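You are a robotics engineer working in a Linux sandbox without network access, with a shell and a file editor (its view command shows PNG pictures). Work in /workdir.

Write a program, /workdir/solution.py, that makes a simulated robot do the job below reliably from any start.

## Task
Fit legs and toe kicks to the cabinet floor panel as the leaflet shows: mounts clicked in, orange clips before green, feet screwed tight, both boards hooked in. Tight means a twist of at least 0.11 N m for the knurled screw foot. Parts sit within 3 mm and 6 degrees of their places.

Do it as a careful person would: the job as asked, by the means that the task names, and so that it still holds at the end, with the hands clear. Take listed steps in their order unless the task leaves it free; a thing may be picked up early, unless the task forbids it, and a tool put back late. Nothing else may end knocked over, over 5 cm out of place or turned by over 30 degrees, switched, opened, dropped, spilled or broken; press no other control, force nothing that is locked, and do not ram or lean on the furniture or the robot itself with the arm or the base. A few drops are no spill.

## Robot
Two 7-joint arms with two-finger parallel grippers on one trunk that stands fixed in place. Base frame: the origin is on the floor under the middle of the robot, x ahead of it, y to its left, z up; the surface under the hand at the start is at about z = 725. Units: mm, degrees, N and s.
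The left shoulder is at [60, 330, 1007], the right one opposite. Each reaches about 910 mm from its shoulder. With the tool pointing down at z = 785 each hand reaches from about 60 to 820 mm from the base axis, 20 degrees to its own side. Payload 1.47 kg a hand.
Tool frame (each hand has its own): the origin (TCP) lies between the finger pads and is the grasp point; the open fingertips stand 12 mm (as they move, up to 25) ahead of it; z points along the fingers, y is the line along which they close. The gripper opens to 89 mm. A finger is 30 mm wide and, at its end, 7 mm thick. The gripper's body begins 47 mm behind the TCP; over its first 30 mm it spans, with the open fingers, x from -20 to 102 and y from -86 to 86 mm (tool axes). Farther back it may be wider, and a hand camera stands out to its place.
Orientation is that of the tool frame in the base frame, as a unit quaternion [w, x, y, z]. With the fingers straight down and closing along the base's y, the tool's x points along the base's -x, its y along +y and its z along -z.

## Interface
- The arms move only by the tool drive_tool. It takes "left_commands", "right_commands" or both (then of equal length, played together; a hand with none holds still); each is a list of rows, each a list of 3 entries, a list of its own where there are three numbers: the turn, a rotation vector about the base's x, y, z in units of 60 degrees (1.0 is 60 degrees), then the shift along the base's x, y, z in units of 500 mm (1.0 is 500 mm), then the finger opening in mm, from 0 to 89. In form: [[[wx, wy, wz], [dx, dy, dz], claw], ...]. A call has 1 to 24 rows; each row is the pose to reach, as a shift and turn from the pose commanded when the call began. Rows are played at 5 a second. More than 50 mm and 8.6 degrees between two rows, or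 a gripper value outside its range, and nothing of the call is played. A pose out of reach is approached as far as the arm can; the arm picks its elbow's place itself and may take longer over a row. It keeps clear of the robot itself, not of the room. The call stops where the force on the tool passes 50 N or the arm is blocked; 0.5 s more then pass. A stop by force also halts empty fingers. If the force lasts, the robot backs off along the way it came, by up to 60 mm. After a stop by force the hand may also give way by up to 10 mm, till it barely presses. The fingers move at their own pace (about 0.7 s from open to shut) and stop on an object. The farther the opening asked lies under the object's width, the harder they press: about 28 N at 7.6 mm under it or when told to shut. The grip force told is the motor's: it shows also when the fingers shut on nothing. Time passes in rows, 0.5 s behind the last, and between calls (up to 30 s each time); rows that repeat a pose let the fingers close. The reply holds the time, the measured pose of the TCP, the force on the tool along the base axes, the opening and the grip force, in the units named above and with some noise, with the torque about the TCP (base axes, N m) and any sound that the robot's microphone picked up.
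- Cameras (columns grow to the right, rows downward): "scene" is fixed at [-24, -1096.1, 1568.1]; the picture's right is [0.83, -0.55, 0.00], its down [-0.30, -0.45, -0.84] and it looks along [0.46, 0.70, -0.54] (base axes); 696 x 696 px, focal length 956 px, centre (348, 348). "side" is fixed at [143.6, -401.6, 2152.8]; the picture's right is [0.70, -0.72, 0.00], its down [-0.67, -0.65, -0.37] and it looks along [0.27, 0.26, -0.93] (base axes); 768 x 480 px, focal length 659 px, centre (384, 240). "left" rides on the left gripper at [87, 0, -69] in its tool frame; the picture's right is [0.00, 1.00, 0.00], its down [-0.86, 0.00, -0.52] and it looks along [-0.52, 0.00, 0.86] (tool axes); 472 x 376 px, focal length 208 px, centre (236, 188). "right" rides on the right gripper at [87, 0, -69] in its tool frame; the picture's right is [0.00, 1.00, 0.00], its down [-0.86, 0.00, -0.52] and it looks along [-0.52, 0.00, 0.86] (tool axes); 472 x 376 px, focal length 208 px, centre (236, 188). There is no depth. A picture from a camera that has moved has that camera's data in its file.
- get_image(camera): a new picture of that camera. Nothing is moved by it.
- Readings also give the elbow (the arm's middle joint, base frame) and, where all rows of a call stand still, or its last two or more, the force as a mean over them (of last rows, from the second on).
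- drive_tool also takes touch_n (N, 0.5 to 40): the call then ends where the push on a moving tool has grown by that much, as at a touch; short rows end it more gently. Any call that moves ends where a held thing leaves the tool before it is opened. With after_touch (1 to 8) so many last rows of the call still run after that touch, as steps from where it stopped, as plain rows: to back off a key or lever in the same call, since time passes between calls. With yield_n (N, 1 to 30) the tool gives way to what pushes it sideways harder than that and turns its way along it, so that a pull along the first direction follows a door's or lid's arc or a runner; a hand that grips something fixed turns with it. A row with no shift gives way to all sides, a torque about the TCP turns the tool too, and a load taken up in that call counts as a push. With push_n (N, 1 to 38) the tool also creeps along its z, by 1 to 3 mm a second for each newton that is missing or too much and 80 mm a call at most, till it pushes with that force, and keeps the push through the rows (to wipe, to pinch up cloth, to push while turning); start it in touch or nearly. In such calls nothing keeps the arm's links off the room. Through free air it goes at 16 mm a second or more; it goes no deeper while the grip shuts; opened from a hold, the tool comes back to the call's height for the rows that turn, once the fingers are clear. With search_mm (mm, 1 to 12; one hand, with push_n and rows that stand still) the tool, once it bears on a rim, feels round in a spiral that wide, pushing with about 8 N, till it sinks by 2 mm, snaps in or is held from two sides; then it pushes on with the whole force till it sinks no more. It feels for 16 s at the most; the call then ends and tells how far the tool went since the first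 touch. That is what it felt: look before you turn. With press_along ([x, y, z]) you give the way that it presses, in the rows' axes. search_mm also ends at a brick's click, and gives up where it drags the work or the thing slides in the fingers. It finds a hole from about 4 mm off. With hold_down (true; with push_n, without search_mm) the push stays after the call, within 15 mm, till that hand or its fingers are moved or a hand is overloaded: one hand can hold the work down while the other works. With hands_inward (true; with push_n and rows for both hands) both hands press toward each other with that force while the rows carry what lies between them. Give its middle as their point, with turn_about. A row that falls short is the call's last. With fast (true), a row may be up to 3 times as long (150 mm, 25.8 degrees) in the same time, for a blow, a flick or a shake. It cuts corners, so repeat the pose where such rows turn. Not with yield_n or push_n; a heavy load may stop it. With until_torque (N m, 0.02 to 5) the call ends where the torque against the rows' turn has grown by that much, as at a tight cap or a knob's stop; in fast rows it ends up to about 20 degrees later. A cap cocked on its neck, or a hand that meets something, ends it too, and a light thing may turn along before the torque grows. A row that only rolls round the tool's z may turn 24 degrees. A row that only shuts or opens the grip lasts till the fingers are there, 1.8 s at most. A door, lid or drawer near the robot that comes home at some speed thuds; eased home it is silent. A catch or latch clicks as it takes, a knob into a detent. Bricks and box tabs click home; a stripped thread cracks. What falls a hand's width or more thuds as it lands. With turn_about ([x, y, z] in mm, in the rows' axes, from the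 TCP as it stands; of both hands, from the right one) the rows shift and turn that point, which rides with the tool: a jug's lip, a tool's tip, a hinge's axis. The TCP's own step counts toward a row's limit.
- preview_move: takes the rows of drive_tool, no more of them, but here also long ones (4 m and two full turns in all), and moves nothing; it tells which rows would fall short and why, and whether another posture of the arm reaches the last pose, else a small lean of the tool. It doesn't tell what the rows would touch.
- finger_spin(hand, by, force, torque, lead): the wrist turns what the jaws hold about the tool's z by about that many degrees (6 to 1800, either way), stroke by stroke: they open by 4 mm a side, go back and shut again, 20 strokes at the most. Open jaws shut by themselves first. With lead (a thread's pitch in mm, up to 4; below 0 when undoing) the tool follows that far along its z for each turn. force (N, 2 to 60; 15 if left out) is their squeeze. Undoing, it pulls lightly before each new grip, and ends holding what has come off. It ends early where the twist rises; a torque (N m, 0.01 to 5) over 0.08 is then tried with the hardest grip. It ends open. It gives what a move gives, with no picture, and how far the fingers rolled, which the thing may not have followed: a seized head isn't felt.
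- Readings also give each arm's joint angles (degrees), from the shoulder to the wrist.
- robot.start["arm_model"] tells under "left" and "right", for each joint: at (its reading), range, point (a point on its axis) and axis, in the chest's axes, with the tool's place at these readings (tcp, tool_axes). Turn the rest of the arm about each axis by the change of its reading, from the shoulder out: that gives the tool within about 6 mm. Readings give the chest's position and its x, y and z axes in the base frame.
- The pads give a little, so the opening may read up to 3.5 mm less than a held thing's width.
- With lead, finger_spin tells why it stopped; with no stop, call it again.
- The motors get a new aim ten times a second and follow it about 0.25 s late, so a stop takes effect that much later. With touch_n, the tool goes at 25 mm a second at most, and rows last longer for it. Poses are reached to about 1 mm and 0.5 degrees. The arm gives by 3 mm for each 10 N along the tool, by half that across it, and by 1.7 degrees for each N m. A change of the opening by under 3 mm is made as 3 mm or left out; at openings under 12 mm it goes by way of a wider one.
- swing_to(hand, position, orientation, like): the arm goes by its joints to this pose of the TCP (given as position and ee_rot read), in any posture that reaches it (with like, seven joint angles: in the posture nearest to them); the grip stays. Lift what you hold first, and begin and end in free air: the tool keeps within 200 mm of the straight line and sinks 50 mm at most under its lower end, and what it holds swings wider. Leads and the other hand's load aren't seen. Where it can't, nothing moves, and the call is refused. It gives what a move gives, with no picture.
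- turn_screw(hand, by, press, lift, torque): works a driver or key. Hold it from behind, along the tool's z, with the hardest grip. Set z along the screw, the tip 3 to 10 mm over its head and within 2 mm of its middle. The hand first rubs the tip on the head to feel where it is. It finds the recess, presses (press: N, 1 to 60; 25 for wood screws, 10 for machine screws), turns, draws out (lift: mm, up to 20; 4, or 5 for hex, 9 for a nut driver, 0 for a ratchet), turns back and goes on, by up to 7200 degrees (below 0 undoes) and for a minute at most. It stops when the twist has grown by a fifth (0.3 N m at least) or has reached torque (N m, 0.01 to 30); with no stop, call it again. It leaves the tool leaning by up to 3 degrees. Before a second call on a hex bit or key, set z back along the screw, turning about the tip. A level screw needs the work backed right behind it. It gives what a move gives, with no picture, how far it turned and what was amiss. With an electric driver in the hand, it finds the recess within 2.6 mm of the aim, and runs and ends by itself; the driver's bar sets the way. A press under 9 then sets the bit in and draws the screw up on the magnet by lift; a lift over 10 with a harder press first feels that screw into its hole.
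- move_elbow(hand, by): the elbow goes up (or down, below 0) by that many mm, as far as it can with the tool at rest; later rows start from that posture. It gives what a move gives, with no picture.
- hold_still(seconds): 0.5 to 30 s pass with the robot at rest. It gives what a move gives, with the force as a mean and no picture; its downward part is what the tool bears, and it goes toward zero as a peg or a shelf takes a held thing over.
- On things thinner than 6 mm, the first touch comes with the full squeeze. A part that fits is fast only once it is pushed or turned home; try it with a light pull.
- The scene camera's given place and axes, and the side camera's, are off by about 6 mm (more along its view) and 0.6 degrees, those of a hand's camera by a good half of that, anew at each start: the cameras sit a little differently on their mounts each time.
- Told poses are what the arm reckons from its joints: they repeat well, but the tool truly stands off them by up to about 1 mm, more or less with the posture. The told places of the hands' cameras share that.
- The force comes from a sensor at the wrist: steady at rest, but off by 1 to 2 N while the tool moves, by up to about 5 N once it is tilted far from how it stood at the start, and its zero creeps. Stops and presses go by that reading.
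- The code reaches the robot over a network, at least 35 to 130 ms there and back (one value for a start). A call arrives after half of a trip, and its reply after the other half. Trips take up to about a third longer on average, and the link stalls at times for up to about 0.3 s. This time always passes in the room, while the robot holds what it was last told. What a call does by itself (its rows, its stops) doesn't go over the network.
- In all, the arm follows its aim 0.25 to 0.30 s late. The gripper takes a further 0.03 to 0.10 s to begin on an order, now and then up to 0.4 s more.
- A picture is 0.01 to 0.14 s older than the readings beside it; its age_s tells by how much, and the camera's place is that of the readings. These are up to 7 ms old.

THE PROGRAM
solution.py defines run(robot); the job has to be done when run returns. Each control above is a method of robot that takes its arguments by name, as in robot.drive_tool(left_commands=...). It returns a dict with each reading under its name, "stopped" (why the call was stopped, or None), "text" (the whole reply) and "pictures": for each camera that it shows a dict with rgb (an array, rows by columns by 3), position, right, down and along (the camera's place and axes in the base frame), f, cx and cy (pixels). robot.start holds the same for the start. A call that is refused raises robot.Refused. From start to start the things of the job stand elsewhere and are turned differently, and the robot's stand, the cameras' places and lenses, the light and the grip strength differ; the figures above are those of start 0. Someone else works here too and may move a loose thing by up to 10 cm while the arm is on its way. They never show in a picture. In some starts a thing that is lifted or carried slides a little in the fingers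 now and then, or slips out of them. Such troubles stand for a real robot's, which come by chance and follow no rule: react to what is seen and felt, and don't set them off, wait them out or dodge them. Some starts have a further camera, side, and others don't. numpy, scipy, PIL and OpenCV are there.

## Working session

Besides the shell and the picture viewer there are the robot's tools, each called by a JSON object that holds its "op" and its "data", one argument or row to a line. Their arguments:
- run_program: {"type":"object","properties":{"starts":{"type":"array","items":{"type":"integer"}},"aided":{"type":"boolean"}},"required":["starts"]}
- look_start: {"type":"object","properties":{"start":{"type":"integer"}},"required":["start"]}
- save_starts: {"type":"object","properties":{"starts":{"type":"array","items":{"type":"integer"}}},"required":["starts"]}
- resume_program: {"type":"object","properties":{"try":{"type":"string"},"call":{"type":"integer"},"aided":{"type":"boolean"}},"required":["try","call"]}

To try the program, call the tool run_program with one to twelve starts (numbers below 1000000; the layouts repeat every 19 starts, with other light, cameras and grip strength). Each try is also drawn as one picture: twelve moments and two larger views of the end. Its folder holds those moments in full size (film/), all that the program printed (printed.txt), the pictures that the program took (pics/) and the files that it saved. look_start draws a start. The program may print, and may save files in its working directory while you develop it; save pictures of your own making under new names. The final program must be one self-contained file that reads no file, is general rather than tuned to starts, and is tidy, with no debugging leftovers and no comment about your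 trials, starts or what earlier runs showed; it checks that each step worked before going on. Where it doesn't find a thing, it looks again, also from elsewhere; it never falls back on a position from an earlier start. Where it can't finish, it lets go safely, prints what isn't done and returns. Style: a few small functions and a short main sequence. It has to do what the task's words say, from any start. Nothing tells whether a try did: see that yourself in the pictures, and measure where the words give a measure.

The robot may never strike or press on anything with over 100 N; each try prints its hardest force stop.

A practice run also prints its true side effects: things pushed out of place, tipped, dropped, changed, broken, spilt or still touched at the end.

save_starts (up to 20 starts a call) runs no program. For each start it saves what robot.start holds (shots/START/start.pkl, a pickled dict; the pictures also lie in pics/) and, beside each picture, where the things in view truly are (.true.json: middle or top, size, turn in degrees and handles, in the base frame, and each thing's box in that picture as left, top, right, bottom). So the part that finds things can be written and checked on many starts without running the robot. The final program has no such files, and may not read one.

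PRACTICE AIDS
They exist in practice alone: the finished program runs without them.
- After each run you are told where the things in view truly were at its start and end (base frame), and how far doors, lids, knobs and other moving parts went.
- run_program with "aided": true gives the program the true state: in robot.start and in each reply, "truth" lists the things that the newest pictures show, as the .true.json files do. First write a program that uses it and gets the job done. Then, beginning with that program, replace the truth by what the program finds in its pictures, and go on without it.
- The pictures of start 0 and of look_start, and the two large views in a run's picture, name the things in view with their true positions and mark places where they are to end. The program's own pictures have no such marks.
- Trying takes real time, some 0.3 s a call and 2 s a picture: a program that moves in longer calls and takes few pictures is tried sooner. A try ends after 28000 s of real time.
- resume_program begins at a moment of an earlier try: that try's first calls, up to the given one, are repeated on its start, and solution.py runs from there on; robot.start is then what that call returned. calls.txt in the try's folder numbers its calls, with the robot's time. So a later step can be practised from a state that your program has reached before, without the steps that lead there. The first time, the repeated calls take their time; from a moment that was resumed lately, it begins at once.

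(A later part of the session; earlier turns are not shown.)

```bash
cd /workdir && ls && wc -l src/*.py && cat src/a_geometry.py src/b_shapes.py src/c_view.py
```

```text
build.py
cal0.pkl
cal1.pkl
cals.pkl
dev.py
e1.py
e2.py
e3.py
e4.py
e5.py
e6.py
e7.py
ed.py
fitx.py
lay.py
lg.sh
m1.py
m2.py
m3.py
m4.py
m5.py
mk.sh
mock.py
mot.py
p1.py
p2.py
pics
r25.sh
res.py
runs
s1.py
s10.py
s11.py
s12.py
s13.py
s14.py
s15.py
s16.py
s17.py
s2.py
s3.py
s4.py
s5.py
s6.py
s7.py
s8.py
s9.py
shots
solution.py
src
src_019
src_020
src_021
src_024
start0
t1.py
t10.py
t11.py
t12.py
t13.py
t14.py
t15.py
t16.py
t17.py
t18.py
t19.py
t2.py
t20.py
t21.py
t22.py
t23.py
t24.py
t25.py
t26.py
t27.py
t28.py
t3.py
t4.py
t5.py
t6.py
t7.py
t8.py
t9.py
tools.py
v1.py
v2.py
v3.py
v4.py
v5.py
x1.py
x2.py
  146 src/a_geometry.py
  140 src/b_shapes.py
  107 src/c_view.py
  193 src/d_find.py
  144 src/e_hand.py
  196 src/f_bench.py
  251 src/g_plan.py
  399 src/h_act.py
   77 src/z_debug.py
 1653 total
"""Fits mounts, legs, clips, feet and toe kicks to the cabinet floor panel. Units: mm, degrees, N."""
import contextlib
import itertools
from dataclasses import dataclass
from functools import cache

import cv2
import numpy as np
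from numpy.linalg import inv, norm
from scipy.spatial.transform import Rotation

TABLE = 725
WRIST = 247  # from the TCP back to the wrist's bend
OPEN = 88


class Mishap(Exception):
    """A step went wrong, or something is not where it was seen."""


# ---------------------------------------------------------------- poses (4 x 4 matrices)

def rigid(shift=(0, 0, 0), turn=(0, 0, 0)):
    pose = np.eye(4)
    pose[:3, :3], pose[:3, 3] = cv2.Rodrigues(np.radians(np.array(turn, float)))[0], shift
    return pose


def at(x=0, y=0, z=0, yaw=0):
    return rigid((x, y, z), (0, 0, yaw))


def tool(yaw, tilt):
    """A hand that points down, with its camera toward yaw and its fingers swung that way by tilt."""
    return at(yaw=yaw) @ rigid(turn=(0, -tilt, 0)) @ np.diag([1, -1, -1, 1])


def raised(pose, height):
    return at(z=height) @ pose


def apply(pose, points):
    """The points as moved by a pose, or by each of a stack of poses."""
    if pose.ndim > 2:
        return points @ pose[:, :3, :3].transpose(0, 2, 1) + pose[:, None, :3, 3]
    return points @ pose[:3, :3].T + pose[:3, 3]


def carried(pose, edges):
    """Like apply(), for rows of a point and a tangent."""
    return np.c_[apply(pose, edges[:, :3]), edges[:, 3:] @ pose[:3, :3].T]


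def turn_of(pose):
    return Rotation.from_matrix(pose[:3, :3]).as_rotvec(degrees=True)


def heading(vector):
    return np.degrees(np.arctan2(vector[1], vector[0]))


def lean(pose):
    return np.degrees(np.arccos(np.clip(pose[2, 2], -1, 1)))


def apart(a, b):
    return norm(a[:2, 3] - b[:2, 3])


def part_way(start, goal, share):
    """The pose that lies that share of the way from start to goal."""
    step = inv(start) @ goal
    return start @ rigid(share * step[:3, 3], share * turn_of(step))


# ---------------------------------------------------------------- shapes

def box(x, y, z):
    """A solid row: middle, half size, 0. Each argument is a width about zero or a (low, high) pair."""
    low, high = np.array([(-s / 2, s / 2) if np.isscalar(s) else sorted(s) for s in (x, y, z)]).T
    return [[*(low + high) / 2, *(high - low) / 2, 0]]


def drum(radius, z, x=0, y=0):
    """A solid row like that of box(), for an upright cylinder."""
    return [[x, y, np.mean(z), radius, radius, (z[1] - z[0]) / 2, 1]]


def ring(outer, inner, z):
    return [row for s in (-.5, .5) for row in
            box((s * inner, s * outer), outer, z) + box(inner, (s * inner, s * outer), z)]


class Shape:
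    """Boxes and drums in one piece, with points and tangents along its edges. It repeats every period degrees."""

    def __init__(self, solids, spacing=3., period=360):
        self.solids, self.period = np.array(solids, float), period
        self.middles, self.halves, self.round = self.solids[:, :3], self.solids[:, 3:6], self.solids[:, 6] > 0
        self.low, self.high = (self.middles - self.halves).min(0), (self.middles + self.halves).max(0)
        self.edges = np.vstack([self.solid_edges(row, spacing) for row in self.solids])

    def solid_edges(self, row, spacing):
        middle, half, rows = row[:3], row[3:6], []
        if row[6]:
            a = np.linspace(0, 2 * np.pi, int(2 * np.pi * half[0] / spacing) + 4, endpoint=False)
            out, tangent = np.c_[np.cos(a), np.sin(a), 0 * a], np.c_[-np.sin(a), np.cos(a), 0 * a]
            rows = [np.c_[middle + out * half[0] + [0, 0, s * half[2]], tangent, out] for s in (-1, 1)]
        else:
            for axis, s, t in itertools.product(range(3), (-1, 1), (-1, 1)):
                tangent, u, v = np.roll(np.eye(3), -axis, 0)
                count = int(round(2 * half[axis] / spacing))
                steps = ((np.arange(count) + .5) / max(count, 1) * 2 - 1)[:, None]
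                points = middle + (s * u + t * v + steps * tangent) * half
                rows.append(np.c_[points, np.tile([*tangent, *u], (count, 1))])
        rows = np.vstack(rows)
        u, v = rows[:, 6:] * .1, np.cross(rows[:, 3:6], rows[:, 6:]) * .1
        filled = sum(self.contains(rows[:, :3] + s * u + t * v) for s in (-1, 1) for t in (-1, 1))
        return rows[filled == 1, :6]

    @cache
    def skin(self, spacing):
        """Points all over the faces."""
        points = []
        for middle, half, is_drum in zip(self.middles, self.halves, self.round):
            axes = [np.linspace(-1, 1, int(2 * h / spacing) + 2) for h in half]
            grid = np.stack(np.meshgrid(*axes), -1).reshape(-1, 3)
            grid = grid[np.abs(grid).max(1) == 1]
            if is_drum:
                grid[:, :2] /= np.maximum(norm(grid[:, :2], axis=1), 1)[:, None]
            points.append(middle + half * grid)
        return np.vstack(points)

    def contains(self, points):
        d = np.abs(points[:, None] - self.middles) / self.halves
        return ((d.max(2) < 1) & ~(self.round & (np.hypot(d[..., 0], d[..., 1]) > 1))).any(1)

    def hides(self, eye, points):
        """Which points lie behind this body for the eye; both in the body's frame."""
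        start, ray = (eye - self.middles) / (self.halves - .2), (points - eye)[:, None] / (self.halves - .2) + 1e-9
        near, far = -start / ray - 1 / np.abs(ray), -start / ray + 1 / np.abs(ray)
        a, b = (ray[..., :2] ** 2).sum(2), (ray * start)[..., :2].sum(2)
        root = np.sqrt(np.maximum(b * b - a * ((start[:, :2] ** 2).sum(1) - 1), 0))
        near[:, self.round, 0] = ((-b - root) / a)[:, self.round]
        far[:, self.round, 0] = ((root - b) / a)[:, self.round]
        return (np.maximum(near.max(2), 0) < np.minimum(far.min(2), 1)).any(1)


def panel_solids():
    solids = box(260, 300, (0, 12))
    for y in ((-150, -115.3), (-64.7, 64.7), (115.3, 150)):
        solids += box(260, y, (12, 18))
    for x, y in itertools.product(((-130, -95.3), (-44.7, 44.7), (95.3, 130)), ((-115.3, -64.7), (64.7, 115.3))):
        solids += box(x, y, (12, 18))
    return solids + box((-96.7, -73), 89.6, (18, 18.2))


def board_solids(length, pins):
    return box(length, 12, (0, 100)) + [row for x in pins for row in
                                        box((x - 9, x + 9), (6, 22), (58, 72)) + drum(3, (27.5, 58), x, 16)]


def finger_reach(opening):
    """How far the fingertips stand ahead of the TCP."""
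    return -29.9 + np.sqrt(55 ** 2 - (opening / 2 - 9) ** 2)


@cache
def gripper(opening):
    tip, gap = finger_reach(opening), opening / 2
    solids = box(44, 100, (-77, -47)) + box(80, 124, (-150, -70))
    for s in (-1, 1):
        for width, thickness, z in (30, 8, (tip - 18, tip)), (30, 14, (tip - 38, tip - 18)), \
                                   (32, 28, (tip - 52, tip - 36)), (36, 42, (-100, tip - 50)):
            solids += box(width, (s * gap, s * (gap + thickness)), z)
    return Shape(solids, 1000)


@cache
def hand_skin(opening):
    """Points all over the gripper, its camera and the wrist, whose joint hangs low when the hand is tilted."""
    rest = (box((78, 118), 36, (-100, -55)) + box((40, 100), 30, (-130, -90)) + box((-62, -35), 44, (-118, -72))
            + drum(52, (-290, -150)))
    joint = Shape(drum(126, (-400, -222)) + drum(101, (-222, -197)), 1000).skin(20)
    return np.r_[gripper(opening).skin(10), Shape(rest, 1000).skin(14), joint[joint[:, 0] < -40]]


CLIP = Shape(ring(40, 30.6, (0, 14)) + box((20, 32.35), 24.4, (0, 14)) + box((39.65, 44.6), 24.4, (0, 14))
             + box((32.35, 39.65), (5.2, 12.2), (0, 14)) + box((32.35, 39.65), (-12.2, -5.2), (0, 14)), 2.5)
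KINDS = {  # shape and colour
    'long board': (Shape(board_solids(296, (-90, 90)), 5), 'white'),
    'short board': (Shape(board_solids(243, (-76.5, 63.5)), 5), 'white'),
    'leg': (Shape(box(30, 30, (0, 75)) + drum(7.8, (75, 94.4)), period=90), 'white'),
    'mount': (Shape(box(50, 50, (0, 6)) + box(40, 40, (6, 8)) + ring(40, 30.8, (8, 30)), period=90), 'black'),
    'foot': (Shape(drum(14, (0, 24.5)) + drum(24.2, (24.5, 36)), period=0), 'black'),
    'orange clip': (CLIP, 'orange'),
    'green clip': (CLIP, 'green'),
    'panel': (Shape(panel_solids(), 8), 'wood'),
    'stand': (Shape(box(80, (6.5, 27.5), (0, 20)) + box(80, (-27.5, -6.5), (0, 20)), 4, period=180), 'wood'),
    'leaflet': (Shape(box((0, .5), 428, (0, 320)), 20), 'white'),
    'next bay': (Shape(box(600, (0, 150), (0, 75)), 1000), None),
}


@dataclass(eq=False)
class Body:
    """A thing and where it is. The kind of a gripper is its opening."""
    kind: object
    pose: np.ndarray

    @property
    def shape(self):
        return KINDS[self.kind][0] if self.kind in KINDS else gripper(self.kind)

    @property
    def middle(self):
        return apply(self.pose, (self.shape.low + self.shape.high) / 2)

    @property
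    def edges(self):
        return carried(self.pose, self.shape.edges)

    @property
    def astray(self):
        """Whether a loose part leans, or lies on something."""
        return lean(self.pose) > 1 or self.pose[2, 3] > TABLE + 8

    def skin(self, spacing):
        return apply(self.pose, self.shape.skin(spacing))

    def hides(self, eye, points):
        rays, back, radius = points - eye, inv(self.pose), norm(self.shape.high - self.shape.low) / 2
        near = norm(np.cross(rays, self.middle - eye), axis=1) < norm(rays, axis=1) * radius
        if near.any():
            near[near] = self.shape.hides(apply(back, eye), apply(back, points[near]))
        return near


class Relief:
    """The height of these bodies over a millimetre grid, each widened by a margin."""

    def __init__(self, bodies, margin):
        points, self.heights = np.vstack([body.skin(2) for body in bodies]), np.full((1100, 1700), TABLE, 'f4')
        np.maximum.at(self.heights.ravel(), self.cells(points), points[:, 2].astype('f4'))
        self.heights = cv2.dilate(self.heights, cv2.getStructuringElement(cv2.MORPH_ELLIPSE, (2 * margin + 1,) * 2))
        self.margin = margin

    def cells(self, points):
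        return np.clip(points[..., :2] + [-149.5, 850.5], 0, [1099, 1699]).astype(int) @ [1700, 1]

    def under(self, points, shifts=np.zeros(2)):
        """The heights under the points, for each of the shifts (x, y)."""
        return self.heights.take(self.cells(points) + shifts.round().astype(int)[..., None, :] @ [1700, 1], mode='clip')

    def clear(self, pose, points):
        """Whether the points can come straight down to that pose."""
        points = apply(pose, points)
        heights = self.under(points)
        return (points[:, 2] > heights + (self.margin - 2) * (heights > TABLE) - .01).all()


def without(bodies, *some):
    return [body for body in bodies if body not in some]


# ---------------------------------------------------------------- the leaflet's steps

@dataclass(eq=False)
class Slot:
    """Where a part goes on the panel, and the heights over that seat at which it meets the rims that take it."""
    kind: str
    seat: np.ndarray
    rims: tuple
    host: str


CORNERS = [(70, -90), (-70, -90), (70, 90), (-70, 90)]
SLOTS = [*(Slot('mount', at(x, y, 12), (6,), 'panel') for x, y in CORNERS),
         *(Slot('leg', at(x, y, 20), (22,), 'mount') for x, y in CORNERS),
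         *(Slot('orange clip', at(-70, y, 42, 180), (53,), 'leg') for y in (90, -90)),
         Slot('green clip', at(70, -90, 42, -90), (53,), 'leg'),
         Slot('green clip', at(-70, -90, 56, -90), (39,), 'leg'),
         *(Slot('foot', at(x, -y, 107), (8,), 'leg') for x, y in CORNERS),
         Slot('long board', at(-122, 0, 18, -90), (10.5,), 'orange clip'),
         Slot('short board', at(6.8, -142, 18), (24.5, 10.5), 'green clip')]
THREAD, PITCH, TIGHT = 12, 2, .17  # of a foot: its way down, its way for each turn, and the twist aimed at (N m)


# ---------------------------------------------------------------- seeing

def camera_of(picture):
    axes = np.transpose([picture[name] for name in ('right', 'down', 'along')])
    return rigid(picture['position'], Rotation.from_matrix(axes).as_rotvec(degrees=True))


class View:
    """A picture, the pose of its camera, and the bodies known to stand in it."""

    def __init__(self, picture, camera, screens):
        self.light = (picture['rgb'].astype('f4') / 255) ** 2.2 + .002
        self.grey = np.full(3, np.median(self.light[..., 1]))
        self.focal, self.centre = picture['f'], np.array([picture['cx'], picture['cy']]) - .5
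        self.camera, self.screens = camera, screens

    def pixels(self, points):
        """Of points in the camera's frame."""
        return self.focal * points[..., :2] / np.maximum(points[..., 2:], 1) + self.centre

    def sample(self, pixels):
        light = cv2.remap(self.light, pixels.astype('f4'), None, cv2.INTER_CUBIC, borderMode=cv2.BORDER_REPLICATE)
        return np.maximum(light, .002)

    def light_at(self, points):
        return self.sample(self.pixels(apply(inv(self.camera), points)))

    def shows(self, colour, light):
        red, green, blue = np.moveaxis(np.log(light / self.grey), -1, 0)
        plain = np.maximum(np.abs(red - blue), np.abs(red - green))
        return {'black': (plain < .4) & (green < -.3), 'white': (plain < .25) & (green > -.5),
                'orange': (red - green > .6) & (red - blue > 1.3), 'green': (green - red > .3) & (green - blue > .2),
                'wood': (red - blue > .2) & (green > .3)}[colour]

    def sees(self, points, bodies=()):
        pixels = self.pixels(apply(inv(self.camera), points))
        seen = (np.abs(pixels - self.centre) < self.centre - 3).all(1)
        for body in [*self.screens, *bodies]:
            seen[seen] = ~body.hides(self.camera[:3, 3], points[seen])
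        return seen

    def profiles(self, edges, relative, radius):
        """For edges at a pose in the camera's frame: their pixels, their normals, and at half-pixel steps along
        each normal the contrast of the picture's edges, and how far beside that step they lie."""
        pixels = self.pixels(apply(relative, edges[:, :3]))
        along = self.pixels(apply(relative, edges[:, :3] + .1 * edges[:, 3:])) - pixels
        along /= norm(along, axis=1)[:, None] + 1e-9
        normals, steps = along[:, ::-1] * [1, -1], np.arange(-radius - 1, radius + 1.1, .5)
        across = steps[:, None] * normals[:, None]
        light = sum(self.sample((pixels + k * along)[:, None] + across) for k in (-1, 0, 1)) / 3
        contrast = 100 * norm(light[:, 2:] - light[:, :-2], axis=2) / light.mean((1, 2))[:, None] ** .7
        left, middle, right = contrast[:, :-2], contrast[:, 1:-1], contrast[:, 2:]
        beside = (left - right) / np.minimum(4 * (left + right - 2 * middle), -1e-6)
        return pixels, normals, middle * (middle >= left) * (middle > right), beside

    def match(self, edges, relative, radius):
        """The picture's nearest strong edge across each model edge: normal, offset along it, and if there is one."""
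        pixels, normals, peaks, beside = self.profiles(edges, relative, radius)
        steps = np.arange(-radius, radius + .1, .5)
        peaks = peaks * np.exp(-(steps / radius) ** 2)
        best = np.arange(len(edges)), peaks.argmax(1)
        return normals, (pixels * normals).sum(1) + steps[best[1]] + beside[best], peaks[best] > 6


def adjust(sightings, relative, spread, radii):
    """The parameters x, near zero within their spread, that lay each (view, edges) true at relative(x, view)."""
    spread = np.array(spread, float)
    free, x = np.diag(spread)[spread > 0], np.zeros(len(spread))
    for radius in radii:
        matches = [view.match(edges, relative(x, view), radius) for view, edges in sightings]

        def misses(x):
            return np.concatenate([
                ((view.pixels(apply(relative(x, view), edges[:, :3])) * normals).sum(1) - offsets)[found]
                for (view, edges), (normals, offsets, found) in zip(sightings, matches)])
        miss, step, drift = misses(x), np.zeros(len(free)), x[spread > 0] / spread[spread > 0]
        slopes = np.transpose([(misses(x + 1e-4 * axis) - miss) / 1e-4 for axis in free])
        for _ in range(5):
            weighted = slopes.T / (1 + ((miss + slopes @ step) / max(.3, radius / 4)) ** 2)
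            step = -np.linalg.solve(weighted @ slopes + np.eye(len(free)), weighted @ miss + drift)
        x = x + step @ free
    return x


def grain(light):
    """The direction of a picture's edges (doubled angle), each counting up to one."""
    gx, gy = (cv2.Sobel(light ** .3, -1, k, 1 - k, scale=5) for k in (1, 0))
    xx, yy, xy = (cv2.transform(product, np.ones((1, 3))) for product in (gx * gx, gy * gy, gx * gy))
    return np.dstack([xx - yy, 2 * xy]) / (xx + yy + 1)[..., None]


def grain_of(tangents):
    """What grain() gives for edges that run that way."""
    return np.stack([tangents[..., 1] ** 2 - tangents[..., 0] ** 2, -2 * tangents[..., 0] * tangents[..., 1]], -1)


def plan_view(views, bodies, colour, grid):
    """What the views agree on over a level grid of points: the grain, and that colour."""
    total, count, coarse = 0, .5, grid[::4, ::4]
    for view in views:
        seen = view.sees(coarse.reshape(-1, 3), bodies).reshape(coarse.shape[:2]).astype('f4')
        seen = cv2.resize(cv2.erode(seen, np.ones((2, 2))), grid.shape[1::-1])[..., None]
        light = view.light_at(grid)
        total, count = total + seen * np.dstack([grain(light), view.shows(colour, light)]), count + seen
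    return cv2.GaussianBlur(total / count, (0, 0), .7)
```

```bash
cd /workdir && cat src/d_find.py src/e_hand.py
```

```text
# ---------------------------------------------------------------- finding things

def rim(body):
    """The edges by which a body is known from above."""
    edges = body.edges
    if body.kind == 'leaflet':
        return edges[body.shape.edges[:, 0] < .1]
    return edges[(edges[:, 2] - edges[:, 2].min() > .7 * np.ptp(edges[:, 2])) & (np.abs(edges[:, 5]) < .5)]


def face(body):
    """Points of a body that show its colour from above."""
    if body.kind == 'leaflet':
        return apply(body.pose, body.shape.edges[:, :3] * [0, .98, 1])
    points = body.skin(3)
    points = points[points[:, 2] > np.percentile(points[:, 2], 97) - 1]
    return points[::1 + len(points) // 300]


def sightings(edges, views, bodies):
    found = [(view, edges[view.sees(edges[:, :3], bodies)]) for view in views]
    return [(view, seen) for view, seen in found if len(seen) > 8]


def offset(edges, views, bodies, frame, spread, radii):
    """The shift and turn that lays these edges on the pictures; spread is the doubt about them in that frame."""
    def moved(x):
        return frame @ rigid(x[:3], x[3:]) @ inv(frame)
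    seen = sightings(edges, views, bodies)
    return moved(adjust(seen, lambda x, view: inv(view.camera) @ moved(x), spread, radii)) if seen else np.eye(4)


def refined(body, views, bodies, radii=(4, 3, 2, 2)):
    """A copy of a resting body, moved to where the pictures show it."""
    spread = 5, 5, 2 * ('board' in body.kind and len(views) > 1), 0, 0, 5
    return Body(body.kind, offset(rim(body), views, [*bodies, body], at(*body.middle), spread, radii) @ body.pose)


def outline(body, view):
    edges = body.edges
    return edges[view.sees(edges[:, :3], [body])]


def levelled(view, shift, point):
    """That shift, carried on along the line of sight till the point is back at its height."""
    ray = apply(shift, point) - view.camera[:3, 3]
    return at(*ray * (point - apply(shift, point))[2] / ray[2]) @ shift


def hits(view, edges):
    """Which of these edges the picture shows right there."""
    normals, places, found = view.match(edges, inv(view.camera), 2)
    return found & (np.abs((view.pixels(apply(inv(view.camera), edges[:, :3])) * normals).sum(1) - places) < .9)


def evidence(body, views, bodies):
    """How well the pictures bear out a body's rim, along and across, and its colour; nan if too little shows."""
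    edges, points, shown, along, tints = rim(body), face(body), [], [], []
    for view, seen in sightings(edges, views, [*bodies, body]):
        shown += list(hits(view, seen))
        along += list(np.abs(seen[:, 3:] @ edges[0, 3:]) > .7)
        tints += list(view.shows(KINDS[body.kind][1], view.light_at(points[None]))[0, view.sees(points, bodies)])
    shown, along = np.array(shown, bool), np.array(along, bool)
    if len(shown) < .3 * len(edges) or min(sum(along), sum(~along)) < 6:
        return np.full(3, np.nan)
    return np.array([*(sum(shown[way]) / (3 + sum(way)) for way in (along, ~along)), 2 * sum(tints) / (1 + len(tints))])


def traced(edges, view):
    """Those of these edges that the picture shows, laid exactly on it."""
    edges = carried(inv(view.camera), edges)
    normals, places, found = view.match(edges, np.eye(4), 2)
    misses = places - (view.pixels(edges[:, :3]) * normals).sum(1)
    edges[:, :2] += normals * (misses * edges[:, 2] / view.focal)[:, None]
    return carried(view.camera, edges[found])


def slide(view, edges, frame, depth):
    """How a held part with these edges has slid down, by up to depth, and turned about y of that frame."""
    radius = max(50, norm(edges[:, :3] - frame[:3, 3], axis=1).max())
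    x, z, turn = np.mgrid[-4:5:2, -int(depth):3, -25:26].reshape(3, -1) * [[1], [1], [50 / radius]]
    x, z, turn = np.array([x, z, turn])[:, np.abs(x) < 1 + np.abs(turn) / 3]
    moves, size = np.tile(np.eye(4), (len(x), 1, 1)), np.hypot(z, turn)
    moves[:, :3, :3] = Rotation.from_euler('y', turn[:, None], degrees=True).as_matrix()
    moves[:, 0, 3], moves[:, 2, 3] = x, z
    moves = frame @ moves @ inv(frame)
    pixels, ahead = (view.pixels(apply(inv(view.camera) @ moves, edges[:, :3] + k * edges[:, 3:])) for k in (0, 1))
    lengths = norm(ahead - pixels, axis=2)
    seen = cv2.remap(cv2.GaussianBlur(grain(view.light), (0, 0), .7), pixels.astype('f4'), None, cv2.INTER_LINEAR)
    agreement = (seen * grain_of((ahead - pixels) / lengths[..., None])).sum(2)
    scores = np.average(agreement * np.minimum(lengths / lengths[size.argmin()], 1), 1, lengths[size.argmin()])
    odds = 1 - .1 * (size > 0) - np.abs(turn) / 100 - np.abs(z) / 300
    log('slide', six(inv(frame) @ moves[np.argmax(scores * odds)] @ frame)[[0, 2, 4]], scores[np.argmax(scores * odds)].round(2), scores[odds.argmax()].round(2), '!!' * int(odds.argmax() != np.argmax(scores * odds)))  #dbg
    return moves[np.argmax(scores * odds)]


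def candidates(model, views, bodies, centre, reach, count, yaws=None):
    """Copies of a body that rests over the origin, moved to where its rim and colour suit the pictures best."""
    edges, tinted = rim(model), face(model)
    points = np.r_[edges[:, :3], tinted]
    radius, (heights, level) = norm(points[:, :2], axis=1).max(), np.unique(points[:, 2].round(), return_inverse=True)
    pitch = 2 if radius < 100 else 4
    pad = int(radius / pitch) + 2
    spans = np.array(reach) // pitch + pad
    xs, ys = np.meshgrid(*[middle + pitch * np.arange(-span, span + 1.) for middle, span in zip(centre, spans)])
    tall = [body for body in bodies if 'board' in body.kind]
    field = np.dstack([plan_view(views, tall, KINDS[model.kind][1], np.dstack([xs, ys, 0 * xs + z])) for z in heights])
    best, turn = -1, 0
    for yaw in np.arange(*(yaws or (0, model.shape.period + .1)), np.degrees(1.5 * pitch / radius)):
        column, row = (apply(at(yaw=yaw), points)[:, :2] / pitch + pad).round().astype(int).T
        grains = grain_of(apply(at(yaw=yaw), edges[:, 3:]))
        template = np.zeros((2 * pad + 1, 2 * pad + 1, len(heights), 3), 'f4')
        np.add.at(template, (row, column, level), np.r_[np.c_[grains, np.zeros(len(edges))] / len(edges),
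                                                        np.tile([0, 0, .4 / len(tinted)], (len(tinted), 1))])
        score = cv2.matchTemplate(field, template.reshape(*template.shape[:2], -1), cv2.TM_CCORR)
        best, turn = np.maximum(best, score), np.where(score > best, yaw, turn)
    for body in bodies:
        cells = ((body.skin(2)[:, 1::-1] - [ys[pad, 0], xs[0, pad]]) / pitch).round().astype(int)
        best[tuple(cells[((cells >= 0) & (cells < best.shape)).all(1)].T)] = -1
    for _ in range(count):
        row, column = np.unravel_index(best.argmax(), best.shape)
        cv2.circle(best, (int(column), int(row)), 20 // pitch, -1, -1)
        for flip in {0, 180 * (model.shape.period == 360 and not yaws)}:
            yield Body(model.kind, at(xs[0, column + pad], ys[row + pad, 0], 0, turn[row, column] + flip) @ model.pose)


def overlap(a, b):
    return b.shape.contains(apply(inv(b.pose), np.r_[a.skin(8), [a.middle]])).any() or norm(a.middle - b.middle) < 25


def find(model, count, views, bodies, centre, reach, yaws=None, least=.5):
    """Up to count bodies like the model, within reach (x, y) of that centre and clear of the known bodies."""
    trials = [refined(body, views, bodies) for body in candidates(model, views, bodies, centre, reach, count + 4, yaws)]
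    found, scores = [], np.nan_to_num([evidence(body, views, bodies).min() for body in trials])
    log('find', model.kind, [(round(scores[i], 2), *trials[i].pose[:2, 3].round()) for i in np.argsort(-scores)[:count + 2]])  #dbg
    for index in np.argsort(-scores):
        if scores[index] > least and not any(overlap(trials[index], other) for other in [*bodies, *found]):
            found.append(trials[index])
    return found[:count]


def attitudes(kind):
    """Poses at all the leans and turns in which a dropped part can come to rest."""
    shape = KINDS[kind][0]
    step = min(12, 700 / norm(shape.high - shape.low))
    for tilt in range(0, {'mount': 181, 'foot': 181, 'leg': 121}.get(kind, 1 if 'board' in kind else 91), 10):
        turns = np.arange(0, shape.period or 1, 15 if tilt % 180 else step)
        for turn, yaw in itertools.product(turns, np.arange(0, 360 if tilt % 180 else 1, step)):
            yield at(yaw=yaw) @ rigid(turn=(0, tilt, 0)) @ at(yaw=turn)


def stray_candidates(kind, views, bodies, centre, count):
    """The poses in which a part of this kind, lying anyhow near that centre, suits the pictures best."""
    shape, relief, pitch = KINDS[kind][0], Relief([body for body in bodies if body.kind != 'leaflet'], 2), 4
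    middle, low = (shape.low + shape.high) / 2, np.array([*centre - 240, TABLE])
    grid = low + pitch * np.mgrid[:121, :121, :45].transpose(3, 2, 1, 0)
    field = np.array([plan_view(views, bodies, KINDS[kind][1], level) for level in grid], 'f4') * [1, 1, .5]
    field *= (grid[..., 2] > Relief(bodies, 2).under(grid[0]) + 2)[..., None]
    places, found = grid[0, 40:81, 40:81].reshape(-1, 3), []
    edges, inner = (points[::1 + len(points) // 150] for points in (shape.edges, shape.skin(8)))
    for pose in attitudes(kind):
        pose = pose @ at(*-middle)
        shown = carried(pose, edges[~shape.hides(1000 * pose[2, :3], edges[:, :3])])
        points = apply(pose, inner) * [.85, .85, 1]
        heights = (relief.under(points, places[:, :2]) - points[:, 2]).max(1)
        spots = np.c_[places[:, :2], heights]
        cells = [((a / pitch).round() @ [1, 121, 121 ** 2]).astype(int) for a in (spots - low, shown[:, :3])]
        weights = np.c_[grain_of(shown[:, 3:]), np.ones(len(shown))].astype('f4') / len(shown)
        met = field.reshape(-1, 3).take(cells[0][:, None] + cells[1], 0, mode='clip')
        scores = met.reshape(len(spots), -1) @ weights.ravel()
        found.append((scores.max(), at(*spots[scores.argmax()]) @ pose))
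    chosen = []
    for _, pose in sorted(found, key=lambda entry: -entry[0]):
        if len(chosen) < count and all(norm((pose - other)[:3, 2:] * [50, 1]) > 14 for other in chosen):
            chosen.append(pose)
    return chosen


def settled(body, views, bodies):
    """A copy of a body, shifted and turned every way to suit the pictures, and how well they bear it out."""
    for radii in (6, 5, 4), (3, 3, 2, 2):
        shift = offset(body.edges, views, [*bodies, body], at(*body.middle), (4, 4, 4, 9, 9, 9), radii)
        body = Body(body.kind, shift @ body.pose)
    shown = [hit for view, seen in sightings(body.edges, views, [*bodies, body]) for hit in hits(view, seen)]
    return body, sum(shown) / (len(shown) + 100)


def best_fit(kind, poses, views, bodies):
    """Of the bodies settled from these poses, the one borne out best, and how well; an upright one is favoured."""
    fits = [settled(Body(kind, pose), views, bodies) for pose in poses]
    return max(fits, key=lambda fit: fit[1] + .03 * (lean(fit[0].pose) < 4))


# ---------------------------------------------------------------- one arm

def paces(poses, step):
    """How many rows each pose lies from the one before it."""
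    turns = Rotation.from_matrix((inv(poses[:-1]) @ poses[1:])[:, :3, :3]).magnitude()
    return np.maximum(norm(np.diff(poses[:, :3, 3], axis=0), axis=1) / step, np.degrees(turns) / 7.5)


class Hand:
    """An arm with its gripper and camera. Rows count from the pose last commanded, which is kept as aim."""

    def __init__(self, robot, side):
        self.robot, self.side, self.reply = robot, side, robot.start
        self.shoulder = np.add(robot.start['chest position'], robot.start['arm_model'][side]['point'][1])
        self.aim, self.opening, self.parked, self.heard = self.pose, OPEN, False, ''
        self.held, self.marks = None, None  # a body in the tool's frame, and in its own frame the edges that show
        self.camera, self.cast = None, np.ones(3)  # the camera's pose in the tool's frame, and its tint

    def read(self, name):
        return np.array(self.reply[f'{self.side}_{name}'])

    @property
    def pose(self):
        pose = at(*self.read('position'))
        pose[:3, :3] = Rotation.from_quat(np.roll(self.read('ee_rot'), -1)).as_matrix()
        return pose

    @property
    def skin(self):
        return hand_skin(int(self.read('opening')) if self.held else self.opening)

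    def bearing(self, pose):
        """The direction from the shoulder to the wrist, and how far the hand is twisted from it."""
        direction = heading(apply(pose, np.array([0, 0, -WRIST])) - self.shoulder)
        return direction, (heading(pose[:3, 1]) - direction + 270) % 360 - 180

    def stretch(self, pose):
        """The distance that upper arm and forearm have to span."""
        x, y, z = np.einsum('...i,...ij->j...', self.shoulder - pose[..., :3, 3], pose[..., :3, :3])
        return np.hypot(z + WRIST, np.hypot(x, y) - 76)

    def reaches(self, pose, limit=630):
        return 260 < self.stretch(pose) < limit and abs(self.bearing(pose)[1]) < 135

    def way(self, start, goal, shares):
        """The poses at these shares of the way. The wrist goes straight, and never twists through its stop."""
        spin = sum(self.bearing(goal)) - sum(self.bearing(start))
        first, last = start @ at(z=-WRIST), goal @ at(z=-WRIST)
        last[:3, :3] = at(yaw=-spin)[:3, :3] @ last[:3, :3]
        wrists = np.array([part_way(first, last, share) for share in shares])
        wrists[:, :3, :3] = [at(yaw=share * spin)[:3, :3] for share in shares] @ wrists[:, :3, :3]
        return wrists @ at(z=WRIST)

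    def between(self, start, goal, step=42):
        count = int(10 * paces(self.way(start, goal, np.linspace(0, 1, 11)), step).max()) + 1
        return list(self.way(start, goal, np.arange(1, count + 1) / count))

    def rows(self, poses):
        rows, turn = [], np.zeros(3)
        for pose in poses:
            short = turn_of(pose @ inv(self.aim))
            long = short * (1 - 360 / max(norm(short), 1))
            turn = min(short, long, key=lambda way: norm(way - turn) + (norm(short) < 1) * norm(way))
            rows.append([list(turn / 60), list((pose - self.aim)[:3, 3] / 500), float(self.opening)])
        return {f'{self.side}_commands': rows}

    def can_follow(self, poses):
        return 'would fall short' not in self.robot.preview_move(**self.rows(poses))['text']

    def drive(self, poses, **options):
        """Plays the poses. Tells whether they ran to their end."""
        self.parked = False
        poses = poses if 'fast' in options else self.between(self.aim, poses[0]) + poses[1:]
        for first in range(0, len(poses), 24):
            self.reply = self.robot.drive_tool(**self.rows(poses[first:first + 24]), **options)
            self.aim = self.pose if self.reply['stopped'] or 'push_n' in options else poses[first:first + 24][-1]
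            self.heard += self.reply.get('heard') or ''
            log_call(self, len(poses), options)  #dbg
            if self.held and self.read('opening') < 6:
                raise Mishap(f'a {self.held.kind} slipped out of the fingers')
            if self.reply['stopped']:
                return False
        return True

    def move(self, poses, **options):
        """Plays poses that lie in free air."""
        arrived, miss = self.drive(poses, **options), inv(self.aim) @ self.pose
        off = max(norm(miss[:3, 3]), 1.5 * norm(turn_of(miss)))
        self.aim = part_way(self.aim, self.pose, .35 if off < 1.5 else 1)
        if not arrived or off > 15:
            raise Mishap(f'the {self.side} hand was held up')

    def follow(self, poses, step):
        """Moves along closely set poses, by that step for each row."""
        poses = np.r_[[self.aim], poses]
        rows = np.r_[0, paces(poses, step).cumsum()]
        evenly = np.linspace(0, rows[-1], int(rows[-1]) + 2)[1:]
        places = np.interp(evenly, rows, range(len(poses))).clip(0, len(poses) - 1.001)
        self.move([part_way(poses[int(place)], poses[int(place) + 1], place % 1) for place in places])

    def glide(self, goal, step=42):
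        self.move(self.between(self.aim, goal, step))

    def lower(self, goal, force, step=5):
        """Goes slowly toward goal till it touches something. Tells how far above goal it ended."""
        self.drive(self.between(self.aim, goal, step), touch_n=force)
        return self.pose[2, 3] - goal[2, 3]

    def grip(self, opening):
        self.opening = opening
        self.drive([self.aim])

    def rest(self):
        self.reply = self.robot.hold_still(seconds=.5)

    def swing(self, pose, joints):
        turn = np.roll(Rotation.from_matrix(pose[:3, :3]).as_quat(), 1)
        self.reply = self.robot.swing_to(hand=self.side, position=pose[:3, 3].tolist(), orientation=turn.tolist(),
                                         like=list(joints))
        self.aim = self.pose
        log_call(self, 0, 'swing')  #dbg

    def ease(self):
        """Lifts the hand a little by its joints, which ends any push that is left in the arm."""
        self.swing(raised(self.pose, 4), self.read('joint angles'))

    def park(self):
        home = at(450, 1.4 * self.shoulder[1], TABLE + 275) @ tool(0, 15)
        if self.aim[2, 3] < home[2, 3] - 30:
            self.glide(home)
        if not self.parked:
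            self.swing(home, [0, 0, 0, 115, 0, 60, 0])
        self.parked = True

    def look(self):
        self.rest()
        picture = self.robot.get_image(camera=self.side)['pictures'][self.side]
        if self.camera is None:
            self.camera = inv(self.pose) @ camera_of(picture)
        view = View(picture, self.pose @ self.camera, [Body(int(self.read('opening')), self.pose)])
        view.hand, view.grey = self, view.grey * self.cast
        return view
```

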